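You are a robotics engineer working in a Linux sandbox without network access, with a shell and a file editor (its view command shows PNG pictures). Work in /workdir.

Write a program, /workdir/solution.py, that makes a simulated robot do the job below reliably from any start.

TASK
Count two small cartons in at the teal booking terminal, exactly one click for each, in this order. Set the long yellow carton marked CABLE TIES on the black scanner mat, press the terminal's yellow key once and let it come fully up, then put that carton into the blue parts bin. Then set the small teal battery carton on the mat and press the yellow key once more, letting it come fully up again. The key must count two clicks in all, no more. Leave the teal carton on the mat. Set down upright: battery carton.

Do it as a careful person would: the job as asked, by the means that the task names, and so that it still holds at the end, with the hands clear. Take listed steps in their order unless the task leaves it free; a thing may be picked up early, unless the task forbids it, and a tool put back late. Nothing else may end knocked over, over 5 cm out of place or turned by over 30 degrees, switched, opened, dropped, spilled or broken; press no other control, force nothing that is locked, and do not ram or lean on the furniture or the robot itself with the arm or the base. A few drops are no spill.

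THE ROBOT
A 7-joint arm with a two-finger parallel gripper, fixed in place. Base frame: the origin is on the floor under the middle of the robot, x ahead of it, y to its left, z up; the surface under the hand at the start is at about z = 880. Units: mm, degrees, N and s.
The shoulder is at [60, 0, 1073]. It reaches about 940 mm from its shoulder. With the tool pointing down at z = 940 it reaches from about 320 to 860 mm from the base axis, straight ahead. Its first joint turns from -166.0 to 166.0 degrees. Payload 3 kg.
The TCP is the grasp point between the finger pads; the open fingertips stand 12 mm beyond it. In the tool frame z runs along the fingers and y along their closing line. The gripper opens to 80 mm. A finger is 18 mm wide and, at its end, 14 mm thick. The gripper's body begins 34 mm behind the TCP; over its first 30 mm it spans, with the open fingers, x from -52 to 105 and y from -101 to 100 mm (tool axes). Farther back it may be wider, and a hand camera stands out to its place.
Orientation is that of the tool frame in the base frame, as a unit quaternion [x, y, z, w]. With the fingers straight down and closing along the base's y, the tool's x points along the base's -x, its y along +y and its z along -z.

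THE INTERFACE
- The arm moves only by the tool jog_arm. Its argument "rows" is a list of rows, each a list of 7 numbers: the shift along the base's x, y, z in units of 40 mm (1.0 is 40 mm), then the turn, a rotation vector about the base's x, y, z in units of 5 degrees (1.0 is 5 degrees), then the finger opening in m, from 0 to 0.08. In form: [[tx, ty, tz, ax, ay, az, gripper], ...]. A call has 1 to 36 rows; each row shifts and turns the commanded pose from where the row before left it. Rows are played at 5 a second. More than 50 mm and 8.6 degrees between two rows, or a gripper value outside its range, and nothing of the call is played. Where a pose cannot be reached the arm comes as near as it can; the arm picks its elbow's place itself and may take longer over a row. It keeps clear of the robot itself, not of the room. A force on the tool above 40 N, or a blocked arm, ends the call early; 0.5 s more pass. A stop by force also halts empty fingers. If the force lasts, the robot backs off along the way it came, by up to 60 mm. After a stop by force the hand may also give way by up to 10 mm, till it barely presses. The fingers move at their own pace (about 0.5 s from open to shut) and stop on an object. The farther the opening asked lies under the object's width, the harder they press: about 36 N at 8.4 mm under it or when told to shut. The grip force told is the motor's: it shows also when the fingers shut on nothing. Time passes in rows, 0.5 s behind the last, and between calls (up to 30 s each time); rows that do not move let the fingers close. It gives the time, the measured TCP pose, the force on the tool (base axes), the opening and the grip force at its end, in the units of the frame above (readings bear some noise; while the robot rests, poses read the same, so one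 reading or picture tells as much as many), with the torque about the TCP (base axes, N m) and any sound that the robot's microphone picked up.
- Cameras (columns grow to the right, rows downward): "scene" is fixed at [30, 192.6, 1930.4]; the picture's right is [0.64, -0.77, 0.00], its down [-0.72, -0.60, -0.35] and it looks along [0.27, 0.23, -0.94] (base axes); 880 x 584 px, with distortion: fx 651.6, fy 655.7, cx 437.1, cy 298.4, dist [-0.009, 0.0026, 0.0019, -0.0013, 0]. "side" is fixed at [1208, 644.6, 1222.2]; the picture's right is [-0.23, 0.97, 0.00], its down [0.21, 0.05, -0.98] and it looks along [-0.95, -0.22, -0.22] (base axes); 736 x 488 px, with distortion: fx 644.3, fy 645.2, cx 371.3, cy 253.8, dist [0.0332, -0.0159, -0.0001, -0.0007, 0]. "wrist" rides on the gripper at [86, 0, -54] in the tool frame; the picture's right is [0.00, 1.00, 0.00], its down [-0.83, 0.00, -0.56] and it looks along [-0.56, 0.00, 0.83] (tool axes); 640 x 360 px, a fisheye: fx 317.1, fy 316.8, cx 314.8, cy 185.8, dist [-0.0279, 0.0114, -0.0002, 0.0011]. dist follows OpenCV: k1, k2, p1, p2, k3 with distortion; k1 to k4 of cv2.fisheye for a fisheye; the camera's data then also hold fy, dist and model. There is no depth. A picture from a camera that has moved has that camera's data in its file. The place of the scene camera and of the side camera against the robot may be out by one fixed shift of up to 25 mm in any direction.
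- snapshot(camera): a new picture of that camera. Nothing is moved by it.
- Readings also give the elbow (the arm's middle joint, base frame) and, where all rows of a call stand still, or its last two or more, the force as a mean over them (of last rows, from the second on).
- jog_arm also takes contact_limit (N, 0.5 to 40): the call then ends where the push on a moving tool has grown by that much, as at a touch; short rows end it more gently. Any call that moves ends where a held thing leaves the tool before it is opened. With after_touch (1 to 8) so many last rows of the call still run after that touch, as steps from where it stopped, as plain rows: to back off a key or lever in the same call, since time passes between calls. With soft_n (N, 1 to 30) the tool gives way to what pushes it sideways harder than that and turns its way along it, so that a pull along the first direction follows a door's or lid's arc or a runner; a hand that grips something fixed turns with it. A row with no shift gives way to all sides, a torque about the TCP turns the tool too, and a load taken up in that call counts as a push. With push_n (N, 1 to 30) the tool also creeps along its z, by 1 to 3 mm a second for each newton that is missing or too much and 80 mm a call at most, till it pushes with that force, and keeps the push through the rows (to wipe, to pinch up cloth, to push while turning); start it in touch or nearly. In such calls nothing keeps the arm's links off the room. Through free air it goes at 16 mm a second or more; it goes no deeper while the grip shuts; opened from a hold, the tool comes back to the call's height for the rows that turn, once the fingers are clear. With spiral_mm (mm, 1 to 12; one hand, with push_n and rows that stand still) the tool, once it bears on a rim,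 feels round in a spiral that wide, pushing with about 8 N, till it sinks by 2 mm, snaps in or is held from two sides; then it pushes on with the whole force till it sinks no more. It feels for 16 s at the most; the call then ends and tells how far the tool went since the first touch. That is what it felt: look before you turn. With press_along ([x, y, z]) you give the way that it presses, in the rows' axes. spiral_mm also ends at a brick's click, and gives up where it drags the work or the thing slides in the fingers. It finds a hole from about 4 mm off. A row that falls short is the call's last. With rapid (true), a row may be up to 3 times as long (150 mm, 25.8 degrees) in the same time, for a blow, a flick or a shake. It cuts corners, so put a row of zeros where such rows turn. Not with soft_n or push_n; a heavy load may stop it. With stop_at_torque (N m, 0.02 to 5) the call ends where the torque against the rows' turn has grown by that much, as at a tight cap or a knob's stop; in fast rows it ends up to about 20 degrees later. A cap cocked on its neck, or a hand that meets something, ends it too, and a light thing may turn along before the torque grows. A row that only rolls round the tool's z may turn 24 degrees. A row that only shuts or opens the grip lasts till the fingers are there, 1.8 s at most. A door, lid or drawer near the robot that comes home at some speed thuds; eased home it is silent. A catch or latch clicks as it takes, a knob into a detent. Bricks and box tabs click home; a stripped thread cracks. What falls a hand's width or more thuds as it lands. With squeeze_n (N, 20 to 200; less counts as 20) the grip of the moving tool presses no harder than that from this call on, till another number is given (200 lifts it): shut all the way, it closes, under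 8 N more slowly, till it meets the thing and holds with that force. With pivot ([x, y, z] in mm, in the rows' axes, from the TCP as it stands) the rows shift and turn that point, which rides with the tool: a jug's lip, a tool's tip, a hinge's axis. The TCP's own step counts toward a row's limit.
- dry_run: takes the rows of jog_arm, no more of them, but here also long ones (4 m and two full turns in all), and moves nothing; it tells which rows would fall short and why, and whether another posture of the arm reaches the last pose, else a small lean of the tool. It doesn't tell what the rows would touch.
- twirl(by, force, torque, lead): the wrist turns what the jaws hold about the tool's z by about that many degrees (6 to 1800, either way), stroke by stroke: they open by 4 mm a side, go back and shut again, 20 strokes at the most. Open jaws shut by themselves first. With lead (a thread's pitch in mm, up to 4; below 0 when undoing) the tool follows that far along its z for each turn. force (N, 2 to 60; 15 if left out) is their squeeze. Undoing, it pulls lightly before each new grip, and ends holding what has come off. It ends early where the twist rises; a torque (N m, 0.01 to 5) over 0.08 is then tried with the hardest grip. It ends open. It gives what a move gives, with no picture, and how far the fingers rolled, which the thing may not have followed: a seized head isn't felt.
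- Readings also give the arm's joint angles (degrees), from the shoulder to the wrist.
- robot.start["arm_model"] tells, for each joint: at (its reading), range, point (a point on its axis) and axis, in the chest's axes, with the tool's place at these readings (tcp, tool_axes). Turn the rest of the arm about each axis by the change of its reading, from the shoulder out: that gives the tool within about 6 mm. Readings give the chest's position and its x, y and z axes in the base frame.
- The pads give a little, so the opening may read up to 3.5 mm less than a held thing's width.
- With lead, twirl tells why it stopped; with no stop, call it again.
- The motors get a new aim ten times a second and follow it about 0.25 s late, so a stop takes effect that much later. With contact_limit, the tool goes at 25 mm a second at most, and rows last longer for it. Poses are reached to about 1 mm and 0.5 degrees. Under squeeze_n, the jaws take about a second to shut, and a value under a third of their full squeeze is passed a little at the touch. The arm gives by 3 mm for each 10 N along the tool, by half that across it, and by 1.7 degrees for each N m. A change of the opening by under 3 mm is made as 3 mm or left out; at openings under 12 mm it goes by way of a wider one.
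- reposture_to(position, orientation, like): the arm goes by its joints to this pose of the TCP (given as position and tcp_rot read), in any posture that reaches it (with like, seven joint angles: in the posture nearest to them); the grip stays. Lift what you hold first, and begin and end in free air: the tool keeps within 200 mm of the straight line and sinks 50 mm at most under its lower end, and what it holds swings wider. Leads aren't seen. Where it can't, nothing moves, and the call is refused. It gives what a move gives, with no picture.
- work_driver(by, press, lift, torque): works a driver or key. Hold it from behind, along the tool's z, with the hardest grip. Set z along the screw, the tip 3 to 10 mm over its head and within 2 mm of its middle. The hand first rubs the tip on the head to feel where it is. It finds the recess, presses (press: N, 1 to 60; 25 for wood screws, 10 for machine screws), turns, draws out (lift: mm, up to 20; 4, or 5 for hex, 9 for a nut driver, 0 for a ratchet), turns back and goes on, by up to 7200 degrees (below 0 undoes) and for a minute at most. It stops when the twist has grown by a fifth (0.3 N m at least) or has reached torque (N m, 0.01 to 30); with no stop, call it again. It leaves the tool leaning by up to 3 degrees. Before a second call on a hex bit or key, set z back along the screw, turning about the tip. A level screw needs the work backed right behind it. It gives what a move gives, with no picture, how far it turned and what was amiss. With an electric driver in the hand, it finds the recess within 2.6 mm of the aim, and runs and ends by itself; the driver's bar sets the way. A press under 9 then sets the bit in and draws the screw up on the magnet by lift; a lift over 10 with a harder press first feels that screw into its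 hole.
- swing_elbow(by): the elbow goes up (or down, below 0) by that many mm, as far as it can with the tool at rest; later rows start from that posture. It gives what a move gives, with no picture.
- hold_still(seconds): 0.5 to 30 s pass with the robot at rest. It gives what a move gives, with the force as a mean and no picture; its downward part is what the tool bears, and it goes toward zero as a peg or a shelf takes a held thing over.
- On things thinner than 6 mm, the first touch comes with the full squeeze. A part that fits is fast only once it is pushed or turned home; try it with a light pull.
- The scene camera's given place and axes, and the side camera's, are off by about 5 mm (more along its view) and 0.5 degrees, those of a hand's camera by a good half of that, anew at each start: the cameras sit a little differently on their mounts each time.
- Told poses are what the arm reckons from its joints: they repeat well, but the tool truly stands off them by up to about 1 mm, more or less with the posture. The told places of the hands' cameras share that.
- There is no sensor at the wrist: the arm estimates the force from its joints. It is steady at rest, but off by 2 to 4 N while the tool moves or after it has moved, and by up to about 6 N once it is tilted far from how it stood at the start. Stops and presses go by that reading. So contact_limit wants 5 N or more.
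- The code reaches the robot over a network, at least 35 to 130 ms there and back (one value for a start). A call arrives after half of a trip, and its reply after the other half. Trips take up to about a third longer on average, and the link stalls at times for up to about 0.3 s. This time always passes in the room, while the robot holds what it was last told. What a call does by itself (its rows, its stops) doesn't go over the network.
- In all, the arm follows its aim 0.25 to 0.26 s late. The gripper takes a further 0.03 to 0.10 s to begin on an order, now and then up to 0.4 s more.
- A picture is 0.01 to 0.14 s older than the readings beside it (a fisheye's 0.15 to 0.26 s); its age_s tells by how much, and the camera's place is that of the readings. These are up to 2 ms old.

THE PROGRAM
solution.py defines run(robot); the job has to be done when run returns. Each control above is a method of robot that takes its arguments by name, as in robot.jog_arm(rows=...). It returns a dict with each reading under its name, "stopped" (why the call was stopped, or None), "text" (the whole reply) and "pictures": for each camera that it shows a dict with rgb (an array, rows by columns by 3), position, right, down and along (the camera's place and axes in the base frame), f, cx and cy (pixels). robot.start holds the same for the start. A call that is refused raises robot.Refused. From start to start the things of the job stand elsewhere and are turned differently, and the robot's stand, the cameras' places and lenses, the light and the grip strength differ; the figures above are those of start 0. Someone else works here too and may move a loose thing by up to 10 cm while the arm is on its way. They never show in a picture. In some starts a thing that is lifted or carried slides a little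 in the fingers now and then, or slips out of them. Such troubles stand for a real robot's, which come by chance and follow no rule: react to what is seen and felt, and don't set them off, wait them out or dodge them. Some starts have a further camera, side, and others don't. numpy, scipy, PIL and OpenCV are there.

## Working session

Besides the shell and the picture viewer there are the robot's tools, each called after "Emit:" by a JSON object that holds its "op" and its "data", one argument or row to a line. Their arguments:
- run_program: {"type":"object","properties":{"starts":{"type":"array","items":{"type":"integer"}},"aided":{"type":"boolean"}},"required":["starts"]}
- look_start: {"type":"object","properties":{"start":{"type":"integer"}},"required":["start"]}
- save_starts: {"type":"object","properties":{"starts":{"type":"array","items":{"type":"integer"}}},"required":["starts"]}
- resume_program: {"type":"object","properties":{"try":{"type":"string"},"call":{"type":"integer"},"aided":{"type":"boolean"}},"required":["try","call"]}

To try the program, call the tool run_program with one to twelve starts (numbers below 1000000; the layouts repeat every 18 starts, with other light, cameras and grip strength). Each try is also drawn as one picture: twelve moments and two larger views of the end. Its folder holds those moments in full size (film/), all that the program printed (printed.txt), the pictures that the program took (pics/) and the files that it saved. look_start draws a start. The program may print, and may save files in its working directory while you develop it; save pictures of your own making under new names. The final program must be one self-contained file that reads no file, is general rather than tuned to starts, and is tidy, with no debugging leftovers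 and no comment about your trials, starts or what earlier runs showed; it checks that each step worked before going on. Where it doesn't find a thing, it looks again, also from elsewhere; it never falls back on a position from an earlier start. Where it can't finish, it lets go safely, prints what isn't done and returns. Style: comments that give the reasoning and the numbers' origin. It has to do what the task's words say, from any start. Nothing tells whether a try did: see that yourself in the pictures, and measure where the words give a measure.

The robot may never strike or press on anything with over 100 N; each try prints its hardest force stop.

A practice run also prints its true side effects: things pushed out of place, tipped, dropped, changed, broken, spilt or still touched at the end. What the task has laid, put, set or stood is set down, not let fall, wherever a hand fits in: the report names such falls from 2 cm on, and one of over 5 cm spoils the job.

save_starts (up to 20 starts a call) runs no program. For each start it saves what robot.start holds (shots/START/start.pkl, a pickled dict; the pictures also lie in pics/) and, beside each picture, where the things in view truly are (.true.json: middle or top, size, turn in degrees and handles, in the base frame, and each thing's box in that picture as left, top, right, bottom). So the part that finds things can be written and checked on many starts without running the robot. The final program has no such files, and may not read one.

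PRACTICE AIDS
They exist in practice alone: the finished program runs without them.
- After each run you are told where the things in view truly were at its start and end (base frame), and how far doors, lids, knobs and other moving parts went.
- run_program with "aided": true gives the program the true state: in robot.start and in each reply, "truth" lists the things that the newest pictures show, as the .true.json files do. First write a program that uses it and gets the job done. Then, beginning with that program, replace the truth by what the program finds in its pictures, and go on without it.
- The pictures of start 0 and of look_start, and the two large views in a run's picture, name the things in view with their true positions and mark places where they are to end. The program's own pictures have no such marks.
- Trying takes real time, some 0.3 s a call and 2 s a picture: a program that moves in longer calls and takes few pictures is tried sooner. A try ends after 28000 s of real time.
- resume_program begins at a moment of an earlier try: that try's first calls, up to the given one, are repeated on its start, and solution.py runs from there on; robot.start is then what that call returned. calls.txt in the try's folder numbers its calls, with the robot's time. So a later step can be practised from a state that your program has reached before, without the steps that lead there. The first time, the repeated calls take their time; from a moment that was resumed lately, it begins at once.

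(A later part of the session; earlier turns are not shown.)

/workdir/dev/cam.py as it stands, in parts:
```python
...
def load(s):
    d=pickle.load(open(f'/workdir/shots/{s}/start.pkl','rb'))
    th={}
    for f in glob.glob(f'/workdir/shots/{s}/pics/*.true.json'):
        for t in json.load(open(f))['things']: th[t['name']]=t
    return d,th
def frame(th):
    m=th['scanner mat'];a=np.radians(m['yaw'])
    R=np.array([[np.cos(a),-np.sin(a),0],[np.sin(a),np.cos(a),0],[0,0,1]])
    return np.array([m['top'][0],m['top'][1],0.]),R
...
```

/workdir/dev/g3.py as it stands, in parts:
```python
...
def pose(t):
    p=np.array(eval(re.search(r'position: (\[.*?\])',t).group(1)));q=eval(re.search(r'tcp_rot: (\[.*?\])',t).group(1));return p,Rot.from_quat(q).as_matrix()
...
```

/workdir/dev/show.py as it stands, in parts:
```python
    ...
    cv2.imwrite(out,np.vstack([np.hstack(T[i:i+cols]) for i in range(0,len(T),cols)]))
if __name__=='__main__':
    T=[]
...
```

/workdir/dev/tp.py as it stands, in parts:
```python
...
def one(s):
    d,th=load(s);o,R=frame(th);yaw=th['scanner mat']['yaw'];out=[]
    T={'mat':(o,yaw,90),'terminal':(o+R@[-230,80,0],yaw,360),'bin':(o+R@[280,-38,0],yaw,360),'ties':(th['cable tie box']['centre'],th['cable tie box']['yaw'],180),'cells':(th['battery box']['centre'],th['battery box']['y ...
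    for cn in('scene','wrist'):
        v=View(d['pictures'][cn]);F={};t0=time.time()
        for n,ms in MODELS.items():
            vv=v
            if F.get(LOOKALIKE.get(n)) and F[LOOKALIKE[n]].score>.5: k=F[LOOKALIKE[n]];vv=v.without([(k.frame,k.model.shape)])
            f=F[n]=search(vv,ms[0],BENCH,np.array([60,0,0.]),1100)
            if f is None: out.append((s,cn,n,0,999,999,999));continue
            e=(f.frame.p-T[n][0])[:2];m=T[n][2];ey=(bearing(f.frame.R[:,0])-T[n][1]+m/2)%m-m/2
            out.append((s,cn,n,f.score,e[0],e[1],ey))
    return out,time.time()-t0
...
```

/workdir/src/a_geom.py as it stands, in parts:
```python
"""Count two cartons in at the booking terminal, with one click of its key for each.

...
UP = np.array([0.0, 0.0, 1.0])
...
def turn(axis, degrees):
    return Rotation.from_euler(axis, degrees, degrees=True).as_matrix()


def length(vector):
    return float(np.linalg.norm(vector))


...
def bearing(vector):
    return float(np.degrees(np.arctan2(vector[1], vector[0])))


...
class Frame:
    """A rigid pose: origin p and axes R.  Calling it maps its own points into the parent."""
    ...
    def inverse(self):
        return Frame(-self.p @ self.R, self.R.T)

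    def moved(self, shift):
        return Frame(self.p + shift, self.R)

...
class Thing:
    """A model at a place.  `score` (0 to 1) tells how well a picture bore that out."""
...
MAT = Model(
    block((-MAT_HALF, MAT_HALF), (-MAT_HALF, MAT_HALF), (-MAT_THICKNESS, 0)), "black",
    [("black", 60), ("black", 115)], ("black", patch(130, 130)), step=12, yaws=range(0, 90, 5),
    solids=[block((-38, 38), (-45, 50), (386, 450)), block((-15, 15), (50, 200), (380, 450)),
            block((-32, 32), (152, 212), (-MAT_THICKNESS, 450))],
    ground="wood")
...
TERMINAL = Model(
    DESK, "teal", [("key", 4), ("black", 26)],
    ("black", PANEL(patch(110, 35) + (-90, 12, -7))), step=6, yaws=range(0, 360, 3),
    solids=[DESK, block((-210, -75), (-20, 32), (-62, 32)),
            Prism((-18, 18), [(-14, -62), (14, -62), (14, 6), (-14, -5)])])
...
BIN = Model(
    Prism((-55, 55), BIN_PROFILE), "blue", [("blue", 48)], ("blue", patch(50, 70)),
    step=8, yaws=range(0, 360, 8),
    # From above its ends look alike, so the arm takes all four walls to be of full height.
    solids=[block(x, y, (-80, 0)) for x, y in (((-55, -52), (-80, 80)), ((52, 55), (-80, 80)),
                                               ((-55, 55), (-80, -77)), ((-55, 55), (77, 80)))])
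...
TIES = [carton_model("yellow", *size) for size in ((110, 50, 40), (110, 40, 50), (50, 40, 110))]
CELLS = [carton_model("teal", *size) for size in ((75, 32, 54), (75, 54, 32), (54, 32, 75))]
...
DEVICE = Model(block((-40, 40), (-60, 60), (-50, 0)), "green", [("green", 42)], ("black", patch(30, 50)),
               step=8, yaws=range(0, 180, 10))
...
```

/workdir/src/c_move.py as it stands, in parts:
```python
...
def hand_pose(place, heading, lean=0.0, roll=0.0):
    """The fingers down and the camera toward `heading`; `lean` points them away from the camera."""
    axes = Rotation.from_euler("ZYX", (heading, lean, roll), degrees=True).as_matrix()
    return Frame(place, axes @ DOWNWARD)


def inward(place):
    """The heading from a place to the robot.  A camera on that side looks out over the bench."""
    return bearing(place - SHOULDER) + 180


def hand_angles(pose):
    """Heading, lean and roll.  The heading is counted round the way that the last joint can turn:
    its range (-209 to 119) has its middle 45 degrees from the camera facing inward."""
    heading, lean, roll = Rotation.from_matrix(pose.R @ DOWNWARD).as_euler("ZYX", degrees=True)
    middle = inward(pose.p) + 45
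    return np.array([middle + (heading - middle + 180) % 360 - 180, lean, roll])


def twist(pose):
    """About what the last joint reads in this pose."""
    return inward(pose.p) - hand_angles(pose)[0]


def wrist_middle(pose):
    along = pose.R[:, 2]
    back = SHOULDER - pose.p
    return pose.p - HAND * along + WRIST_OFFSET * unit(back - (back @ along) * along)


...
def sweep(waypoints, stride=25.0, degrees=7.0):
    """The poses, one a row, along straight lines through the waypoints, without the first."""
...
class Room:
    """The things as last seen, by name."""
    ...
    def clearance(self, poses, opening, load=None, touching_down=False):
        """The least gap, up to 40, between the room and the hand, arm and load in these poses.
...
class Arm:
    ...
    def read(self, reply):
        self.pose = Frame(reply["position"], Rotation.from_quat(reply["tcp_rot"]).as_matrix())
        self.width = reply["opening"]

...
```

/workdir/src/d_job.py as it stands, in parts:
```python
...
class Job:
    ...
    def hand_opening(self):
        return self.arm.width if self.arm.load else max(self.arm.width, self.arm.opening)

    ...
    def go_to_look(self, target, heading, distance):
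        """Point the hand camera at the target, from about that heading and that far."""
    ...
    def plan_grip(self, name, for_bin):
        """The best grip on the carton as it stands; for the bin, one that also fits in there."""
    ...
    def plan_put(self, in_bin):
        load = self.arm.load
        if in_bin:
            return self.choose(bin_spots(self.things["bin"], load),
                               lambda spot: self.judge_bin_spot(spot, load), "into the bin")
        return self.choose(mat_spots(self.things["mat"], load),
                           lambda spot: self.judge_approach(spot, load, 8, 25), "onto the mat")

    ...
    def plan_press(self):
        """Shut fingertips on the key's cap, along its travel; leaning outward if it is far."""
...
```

View /workdir/v/a.png

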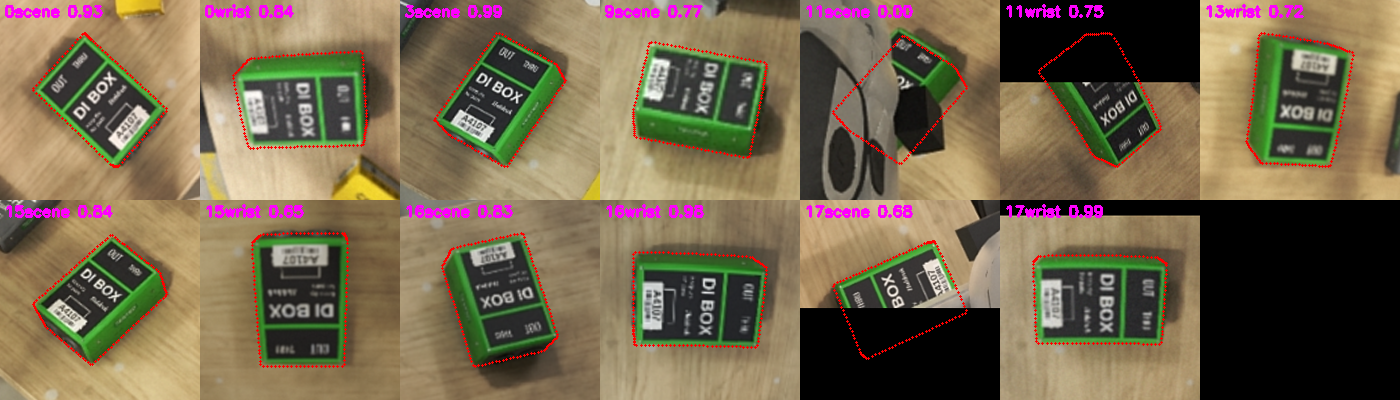

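```bash
cd /workdir; wc -l src/*; grep -n "DEVICE\|Hindered(Exception" src/a_geom.py
cat > dev/plan.py <<'E'
"""offline: the planner with true places and an arm that just goes where it is told"""
import sys,time
from cam import load,frame,np,cv2,json
exec(''.join(open(f'/workdir/src/{n}.py').read() for n in('a_geom','b_see','c_move','d_job')))
class Fake:
    Refused=type('R',(Exception,),{})
    def __init__(s,d): s.start=d
    def dry_run(s,rows): return {'text':''}
def one(s):
    d,th=load(s);o,R=frame(th);j=Job(Fake(d));T=j.things;a=j.arm;out=[f'== {s}']
    T['mat']=Thing(MAT,Frame(o+[0,0,884],R));T['terminal']=Thing(TERMINAL,Frame(o+R@[-230,80,942],R));T['bin']=Thing(BIN,Frame(o+R@[280,-38,961],R))
    T['device']=Thing(DEVICE,Frame(o+R@[-420,-200,930],R))
    for n,k,m in(('ties','cable tie box',TIES[0]),('cells','battery box',CELLS[0])): T[n]=Thing(m,Frame(th[k]['centre'][:2]+[880+m.height],turn('z',th[k]['yaw'])))
    j.station=bearing(o-SHOULDER)
    def go(*w):
        P=sweep([a.pose,*w],stride=10) or [w[-1]];g=j.room.clearance(P,j.hand_opening(),a.load)
        L=sum(length(b.p-c.p) for b,c in zip([a.pose,*w],w));a.pose=w[-1];log.append(f'{L:.0f}/{g:.0f}')
    a.go=go;log=[]
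    def desc(p): h=hand_angles(p);return f'tw{twist(p):.0f} ln{h[1]:.0f} sp{length(wrist_middle(p)-SHOULDER):.0f}'
    def pick(n,b):
        a.width=a.opening=80
        if b: j.go_to_look(T['bin'].frame.p,inward(T['bin'].frame.p),240);log.append('binlook '+desc(a.pose))
        j.go_to_look(T[n].frame.p,inward(T[n].frame.p),180);log.append('look '+desc(a.pose))
        ap,w=j.plan_grip(n,b);go(*w);c=T.pop(n);a.load=Thing(c.model,ap.pose.inverse()@c.frame);a.width=c.model.size[1];a.pose=ap.pose.moved(32*UP);j.held=n
        log.append(f'GRIP {desc(ap.pose)} {c.frame.inverse()(ap.pose.p).round()} o{ap.opening:.0f}')
    def put(b):
        sp,w=j.plan_put(b);go(*w);f=sp.pose@a.load.frame;ref=T['bin' if b else 'mat'].frame.inverse()@f
        log.append(f'PUT {desc(sp.pose)} {ref.p.round()} yaw{bearing(ref.R[:,0]):.0f} gap{j.room.clearance([sp.pose],sp.opening,a.load,True):.1f}')
        T[j.held]=Thing(a.load.model,f);a.load=None;a.pose=sp.hover.moved((0 if b else 18)*UP);a.width=a.opening=sp.opening
    def key():
        a.width=a.opening=0;p,w=j.plan_press();go(*w);log.append('KEY '+desc(p.pose))
    for f in(j.stand_back,lambda:(pick('ties',0),put(0)),key,lambda:(pick('ties',1),put(1)),lambda:(T.pop('ties'),pick('cells',0),put(0)),key,j.stand_back):
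        t=time.time();log.clear()
        try:f()
        except Exception as e: out.append(f'   FAIL {e!r} '+' '.join(log));break
        out.append(f'  [{time.time()-t:.1f}s] '+' '.join(log))
    return '\n'.join(out)
if __name__=='__main__':
    from multiprocessing import Pool
    for r in Pool(2).imap(one,[int(x) for x in sys.argv[1:]] or range(18)):print(r)
E
cd dev; OMP_NUM_THREADS=1 timeout 500 python3 plan.py
```

```text
  234 src/a_geom.py
  196 src/b_see.py
  230 src/c_move.py
  516 src/d_job.py
 1176 total
28:class Hindered(Exception):
227:DEVICE = Model(block((-40, 40), (-60, 60), (-50, 0)), "green", [("green", 42)], ("black", patch(30, 50)),
231:          "device": [DEVICE]}
== 0
   FAIL Hindered('no clear way back from the bench') 
== 1
  [0.0s] 109/34
  [0.2s] 235/40 look tw0 ln0 sp360 63/27 GRIP tw-10 ln0 sp344 [  0.   0. -16.] o80 251/12 PUT tw4 ln0 sp502 [  0. -50.  40.] yaw-120 gap16.0
  [0.1s] 258/9 KEY tw-3 ln21 sp502
  [17.9s] 629/26 binlook tw0 ln0 sp672 320/20 look tw0 ln12 sp443 179/18 GRIP tw4 ln0 sp503 [ 0.  0. -5.] o80 418/10 PUT tw-45 ln0 sp681 [ 0.  0. -8.] yaw-90 gap3.2
  [0.2s] 256/34 look tw0 ln0 sp452 63/33 GRIP tw-68 ln0 sp439 [  0.   0. -16.] o62 210/12 PUT tw4 ln0 sp504 [  0. -50.  54.] yaw-120 gap30.0
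  [0.2s] 371/5 KEY tw-3 ln21 sp502
  [0.0s] 362/40
== 2
  [0.0s] 303/40
  [0.2s] 299/40 look tw0 ln0 sp462 63/26 GRIP tw34 ln0 sp454 [  0.   0. -16.] o80 285/12 PUT tw-4 ln0 sp553 [  0. -50.  40.] yaw-120 gap16.0
  [0.1s] 258/9 KEY tw-11 ln21 sp515
  [23.8s] 615/37 binlook tw0 ln12 sp663 265/37 look tw0 ln24 sp431 70/25 GRIP tw-4 ln20 sp486 [ 0.  0. -5.] o80 319/9 PUT tw-50 ln20 sp704 [  0. -10.  -4.] yaw-90 gap3.2
  [0.2s] 304/31 look tw0 ln0 sp482 63/33 GRIP tw-8 ln0 sp471 [  0.   0. -16.] o62 259/12 PUT tw-4 ln0 sp554 [  0. -50.  54.] yaw-120 gap30.0
  [0.1s] 358/5 KEY tw-11 ln21 sp515
  [0.0s] 367/40
== 3
  [0.0s] 219/40
  [0.2s] 193/40 look tw0 ln0 sp316 63/27 GRIP tw66 ln0 sp296 [  0.   0. -16.] o80 290/12 PUT tw-5 ln0 sp569 [  0. -50.  40.] yaw-120 gap16.0
  [0.1s] 258/9 KEY tw-13 ln21 sp526
  [18.3s] 616/37 binlook tw0 ln12 sp680 266/36 look tw-0 ln24 sp447 70/24 GRIP tw-5 ln25 sp488 [ 0.  0. -5.] o80 395/15 PUT tw-36 ln25 sp707 [ 3.  0. -4.] yaw-104 gap3.5
  [0.2s] 400/31 look tw0 ln0 sp408 63/33 GRIP tw45 ln0 sp392 [  0.   0. -16.] o62 202/12 PUT tw-5 ln0 sp570 [  0. -50.  54.] yaw-120 gap30.0
  [0.1s] 356/5 KEY tw-13 ln21 sp526
  [0.0s] 374/40
== 4
  [0.0s] 67/40
  [0.2s] 205/40 look tw0 ln0 sp346 63/27 GRIP tw-34 ln0 sp329 [  0.   0. -16.] o80 254/12 PUT tw6 ln0 sp547 [  0. -50.  40.] yaw60 gap16.0
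  [0.1s] 258/9 KEY tw-2 ln21 sp551
  [15.6s] 634/29 binlook tw0 ln0 sp706 325/22 look tw-0 ln12 sp487 66/13 GRIP tw6 ln5 sp530 [ 0.  0. -5.] o80 486/17 PUT tw-42 ln5 sp703 [ 0.  0. -8.] yaw90 gap3.0
  [0.2s] 357/33 look tw0 ln0 sp392 63/33 GRIP tw-39 ln0 sp374 [  0.   0. -16.] o62 233/12 PUT tw6 ln0 sp549 [  0. -50.  54.] yaw60 gap30.0
  [0.2s] 374/5 KEY tw-2 ln21 sp551
  [0.0s] 396/40
== 5
  [0.0s] 167/40
  [0.2s] 198/40 look tw0 ln0 sp391 63/27 GRIP tw45 ln0 sp379 [  0.   0. -16.] o80 198/12 PUT tw-3 ln0 sp576 [  0. -50.  40.] yaw75 gap16.0
  [0.1s] 258/8 KEY tw2 ln21 sp601
  [16.0s] 639/33 binlook tw0 ln0 sp711 333/26 look tw0 ln12 sp514 66/15 GRIP tw-3 ln5 sp558 [ 0.  0. -5.] o80 482/13 PUT tw-38 ln5 sp700 [  0. -10.  -8.] yaw90 gap3.0
  [0.2s] 533/32 look tw0 ln0 sp467 63/33 GRIP tw-34 ln0 sp455 [  0.   0. -16.] o62 230/12 PUT tw-3 ln0 sp577 [  0. -50.  54.] yaw-105 gap30.0
  [0.2s] 383/4 KEY tw2 ln21 sp601
  [0.0s] 433/40
== 6
  [0.0s] 95/40
  [0.4s] 203/40 look tw0 ln0 sp366 63/27 GRIP tw61 ln0 sp351 [  0.   0. -16.] o80 379/13 PUT tw0 ln0 sp637 [  0. -50.  40.] yaw-120 gap16.0
  [0.1s] 258/9 KEY tw-10 ln21 sp613
   FAIL Hindered('no clear way to grip the CABLE TIES carton') 539/40 binlook tw0 ln24 sp656 243/40 look tw0 ln24 sp514
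== 7
  [0.0s] 71/40
  [0.2s] 214/40 look tw0 ln0 sp290 113/25 GRIP tw-99 ln15 sp280 [  0.   0. -10.] o80 290/12 PUT tw3 ln15 sp465 [  0. -50.  40.] yaw60 gap20.1
  [0.0s] 257/28 KEY tw-4 ln21 sp510
  [14.6s] 631/26 binlook tw0 ln0 sp688 320/19 look tw-0 ln12 sp457 179/18 GRIP tw3 ln0 sp518 [ 0.  0. -5.] o80 416/10 PUT tw-46 ln0 sp698 [ 0.  0. -8.] yaw90 gap3.2
  [0.2s] 397/34 look tw0 ln0 sp351 63/33 GRIP tw55 ln0 sp329 [  0.   0. -16.] o62 201/12 PUT tw3 ln0 sp518 [  0. -50.  54.] yaw-120 gap30.0
  [0.2s] 369/5 KEY tw-4 ln21 sp510
  [0.0s] 367/40
== 8
  [0.0s] 201/40
  [0.2s] 244/40 look tw0 ln0 sp368 63/27 GRIP tw-79 ln0 sp354 [  0.   0. -16.] o80 277/12 PUT tw-0 ln0 sp526 [  0. -50.  40.] yaw-120 gap16.0
  [0.1s] 258/9 KEY tw-7 ln21 sp506
  [16.5s] 631/23 binlook tw0 ln0 sp706 290/22 look tw0 ln24 sp404 70/22 GRIP tw-0 ln5 sp509 [ 0.  0. -5.] o80 322/8 PUT tw-48 ln5 sp697 [  0. -10.  -8.] yaw-90 gap3.0
  [0.2s] 342/33 look tw-0 ln0 sp399 63/33 GRIP tw-29 ln0 sp382 [  0.   0. -16.] o62 223/12 PUT tw-0 ln0 sp527 [  0. -50.  54.] yaw60 gap30.0
  [0.2s] 364/5 KEY tw-7 ln21 sp506
  [0.0s] 364/40
== 9
  [0.0s] 218/40
  [0.3s] 214/40 look tw0 ln0 sp350 63/27 GRIP tw-28 ln0 sp333 [  0.   0. -16.] o80 287/12 PUT tw-5 ln0 sp569 [  0. -50.  40.] yaw60 gap16.0
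  [0.1s] 258/9 KEY tw-13 ln21 sp526
  [16.2s] 616/37 binlook tw0 ln12 sp680 266/36 look tw-0 ln24 sp447 70/24 GRIP tw-5 ln25 sp488 [ 0.  0. -5.] o80 395/15 PUT tw-36 ln25 sp707 [ 3.  0. -4.] yaw76 gap3.5
  [0.2s] 278/31 look tw-0 ln0 sp520 63/33 GRIP tw-73 ln0 sp511 [  0.   0. -16.] o62 158/12 PUT tw-5 ln0 sp570 [  0. -50.  54.] yaw-120 gap30.0
  [0.1s] 356/5 KEY tw-13 ln21 sp526
  [0.0s] 374/40
== 10
  [0.0s] 120/40
  [0.2s] 266/40 look tw0 ln0 sp393 63/27 GRIP tw-34 ln0 sp381 [  0.   0. -10.] o80 317/12 PUT tw2 ln0 sp570 [  0. -50.  40.] yaw-120 gap22.0
  [0.2s] 369/13 KEY tw-6 ln21 sp556
  [20.3s] 576/22 binlook tw0 ln12 sp660 265/40 look tw0 ln24 sp447 70/25 GRIP tw2 ln15 sp518 [ 0.  0. -5.] o80 372/10 PUT tw-46 ln15 sp700 [  0. -20.  -8.] yaw-90 gap2.0
  [0.2s] 511/32 look tw0 ln0 sp307 63/33 GRIP tw46 ln0 sp280 [  0.   0. -16.] o62 294/12 PUT tw2 ln0 sp571 [  0. -50.  54.] yaw60 gap30.0
  [0.2s] 368/5 KEY tw-6 ln21 sp556
  [0.0s] 398/40
== 11
  [0.0s] 250/40
  [0.3s] 471/40 look tw0 ln0 sp701 64/19 GRIP tw82 ln0 sp698 [-15.   0. -16.] o80 279/12 PUT tw0 ln0 sp557 [  0. -50.  40.] yaw105 gap16.0
  [0.2s] 296/15 KEY tw29 ln26 sp697
  [16.9s] 627/40 binlook tw0 ln0 sp573 279/20 look tw-0 ln12 sp511 179/18 GRIP tw0 ln0 sp573 [ 0.  0. -5.] o80 390/10 PUT tw-9 ln0 sp575 [ 0.  0. -8.] yaw90 gap3.2
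  [0.2s] 440/34 look tw0 ln0 sp434 63/33 GRIP tw-60 ln0 sp420 [  0.   0. -16.] o62 232/12 PUT tw0 ln0 sp574 [  0. -50.  54.] yaw-75 gap30.0
  [0.3s] 380/4 KEY tw29 ln26 sp697
  [0.0s] 517/40
== 12
  [0.0s] 152/40
  [0.2s] 269/40 look tw0 ln0 sp404 63/27 GRIP tw-46 ln0 sp393 [  0.   0. -10.] o80 303/12 PUT tw-4 ln0 sp553 [  0. -50.  40.] yaw-120 gap22.0
  [0.1s] 359/13 KEY tw-11 ln21 sp515
  [25.0s] 615/37 binlook tw0 ln12 sp663 265/37 look tw0 ln24 sp431 70/25 GRIP tw-4 ln20 sp486 [ 0.  0. -5.] o80 319/9 PUT tw-50 ln20 sp704 [  0. -10.  -4.] yaw-90 gap3.2
  [0.2s] 497/31 look tw0 ln0 sp317 63/33 GRIP tw-53 ln0 sp291 [  0.   0. -16.] o62 265/12 PUT tw-4 ln0 sp554 [  0. -50.  54.] yaw-120 gap30.0
  [0.1s] 358/5 KEY tw-11 ln21 sp515
  [0.0s] 367/40
== 13
  [0.0s] 124/40
  [0.2s] 262/40 look tw0 ln0 sp462 63/27 GRIP tw-47 ln0 sp453 [  0.   0. -16.] o80 208/12 PUT tw1 ln0 sp566 [  0. -50.  40.] yaw60 gap16.0
  [0.1s] 258/9 KEY tw-7 ln21 sp547
  [20.4s] 575/21 binlook tw0 ln12 sp660 265/40 look tw0 ln24 sp443 70/25 GRIP tw1 ln15 sp514 [ 0.  0. -5.] o80 371/10 PUT tw-47 ln15 sp701 [  0. -20.  -8.] yaw90 gap2.0
  [0.2s] 386/32 look tw-0 ln0 sp388 63/33 GRIP tw10 ln0 sp371 [  0.   0. -16.] o62 227/12 PUT tw1 ln0 sp567 [  0. -50.  54.] yaw-120 gap30.0
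  [0.2s] 366/5 KEY tw-7 ln21 sp547
  [0.0s] 391/40
== 14
  [0.0s] 152/40
  [0.2s] 242/40 look tw0 ln0 sp431 63/27 GRIP tw-21 ln0 sp421 [  0.   0. -16.] o80 236/12 PUT tw-7 ln0 sp593 [  0. -50.  40.] yaw-105 gap16.0
  [0.1s] 258/8 KEY tw-2 ln21 sp601
  [20.8s] 572/26 binlook tw0 ln12 sp663 256/22 look tw0 ln12 sp531 66/25 GRIP tw-7 ln15 sp542 [ 0.  0. -5.] o80 335/10 PUT tw-41 ln15 sp699 [  0. -20.  -8.] yaw-90 gap2.0
  [0.2s] 378/32 look tw-0 ln0 sp404 63/33 GRIP tw81 ln0 sp388 [  0.   0. -16.] o62 228/12 PUT tw-7 ln0 sp594 [  0. -50.  54.] yaw-105 gap30.0
  [0.2s] 377/6 KEY tw-2 ln21 sp601
  [0.0s] 433/40
== 15
  [0.0s] 303/40
  [0.2s] 217/40 look tw-0 ln0 sp340 63/27 GRIP tw-54 ln0 sp323 [  0.   0. -16.] o80 261/12 PUT tw-2 ln0 sp523 [  0. -50.  40.] yaw-120 gap16.0
  [0.1s] 258/9 KEY tw-8 ln21 sp498
  [16.6s] 631/22 binlook tw0 ln0 sp706 290/21 look tw0 ln24 sp401 70/22 GRIP tw-2 ln5 sp505 [ 0.  0. -5.] o80 321/8 PUT tw-49 ln5 sp699 [  0. -10.  -8.] yaw-90 gap3.0
   FAIL Hindered('no clear way to grip the battery carton') 560/34 look tw0 ln0 sp283
== 16
   FAIL Hindered('no clear way back from the bench') 
== 17
  [0.0s] 271/40
  [0.3s] 353/40 look tw0 ln0 sp562 66/18 GRIP tw69 ln0 sp563 [-15.   0. -10.] o80 262/12 PUT tw0 ln0 sp653 [  0. -50.  40.] yaw-120 gap22.0
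  [0.1s] 363/12 KEY tw-10 ln21 sp613
   FAIL Hindered('no clear way to grip the CABLE TIES carton') 539/40 binlook tw0 ln24 sp656 243/40 look tw0 ln24 sp514
```

```bash
cd /workdir/dev; cat > far.py <<'E'
from plan import *
d,th=load(6);o,R=frame(th);room=Room();B=room.things['bin']=Thing(BIN,Frame(o+R@[280,-38,961],R))
print(B.frame.inverse()(SHOULDER))
res=[]
for lean,shift,depth,askew,al,ac,short in itertools.product((25,30,35,40,45,50),(0,15,30),(5,2),(7,14,20,26),(10,20,30,40,50),(-6,-3,0,3,6),(0,6,12)):
    if shift==0 and al>20 or al>shift+22: continue
    grip=hand_pose((shift,0,-depth),0,lean);ld=Thing(TIES[0],grip.inverse())
    pose=Frame((0,0,953+short),R@turn('z',-90-askew))@grip;pose.p[:2]=B.frame((ac,-al,0))[:2]
    sp=max(length(wrist_middle(p)-SHOULDER) for p in(pose,pose.moved((58-short)*UP)))
    if sp>716: continue
    g=room.clearance([pose],56,ld,True)
    if g>0.5: res.append((short,round(sp),round(g,1),lean,shift,depth,askew,al,ac))
for sh in(0,6,12):
    L=[r for r in res if r[0]==sh];print(sh,len(L))
    best=-1
    for r in sorted(L,key=lambda r:(r[1],-r[2])):
        if r[2]>best: best=r[2];print('  ',r)
E
OMP_NUM_THREADS=1 python3 far.py
```

```text
[-640. -640.  112.]
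0 1
   (0, 713, np.float64(0.6), 40, 0, 2, 20, 10, 6)
6 222
   (6, 682, np.float64(0.7), 50, 15, 2, 20, 30, 3)
   (6, 687, np.float64(0.9), 40, 30, 2, 20, 40, -3)
   (6, 689, np.float64(2.4), 45, 30, 2, 14, 40, 3)
   (6, 698, np.float64(3.7), 40, 30, 2, 14, 40, 3)
   (6, 708, np.float64(3.8), 35, 30, 2, 14, 40, 3)
12 616
   (12, 669, np.float64(1.5), 50, 30, 2, 20, 40, -6)
   (12, 671, np.float64(1.9), 50, 30, 2, 20, 40, -3)
   (12, 676, np.float64(2.0), 45, 30, 2, 20, 40, -6)
   (12, 678, np.float64(2.4), 45, 30, 2, 20, 40, -3)
   (12, 679, np.float64(4.1), 50, 30, 2, 14, 40, 0)
   (12, 687, np.float64(4.9), 45, 30, 2, 14, 40, 0)
   (12, 695, np.float64(5.7), 40, 30, 2, 14, 40, 0)
   (12, 704, np.float64(6.1), 40, 30, 2, 7, 40, 0)
   (12, 705, np.float64(6.5), 35, 30, 2, 14, 40, 0)
   (12, 713, np.float64(6.9), 35, 30, 2, 7, 40, 0)
```

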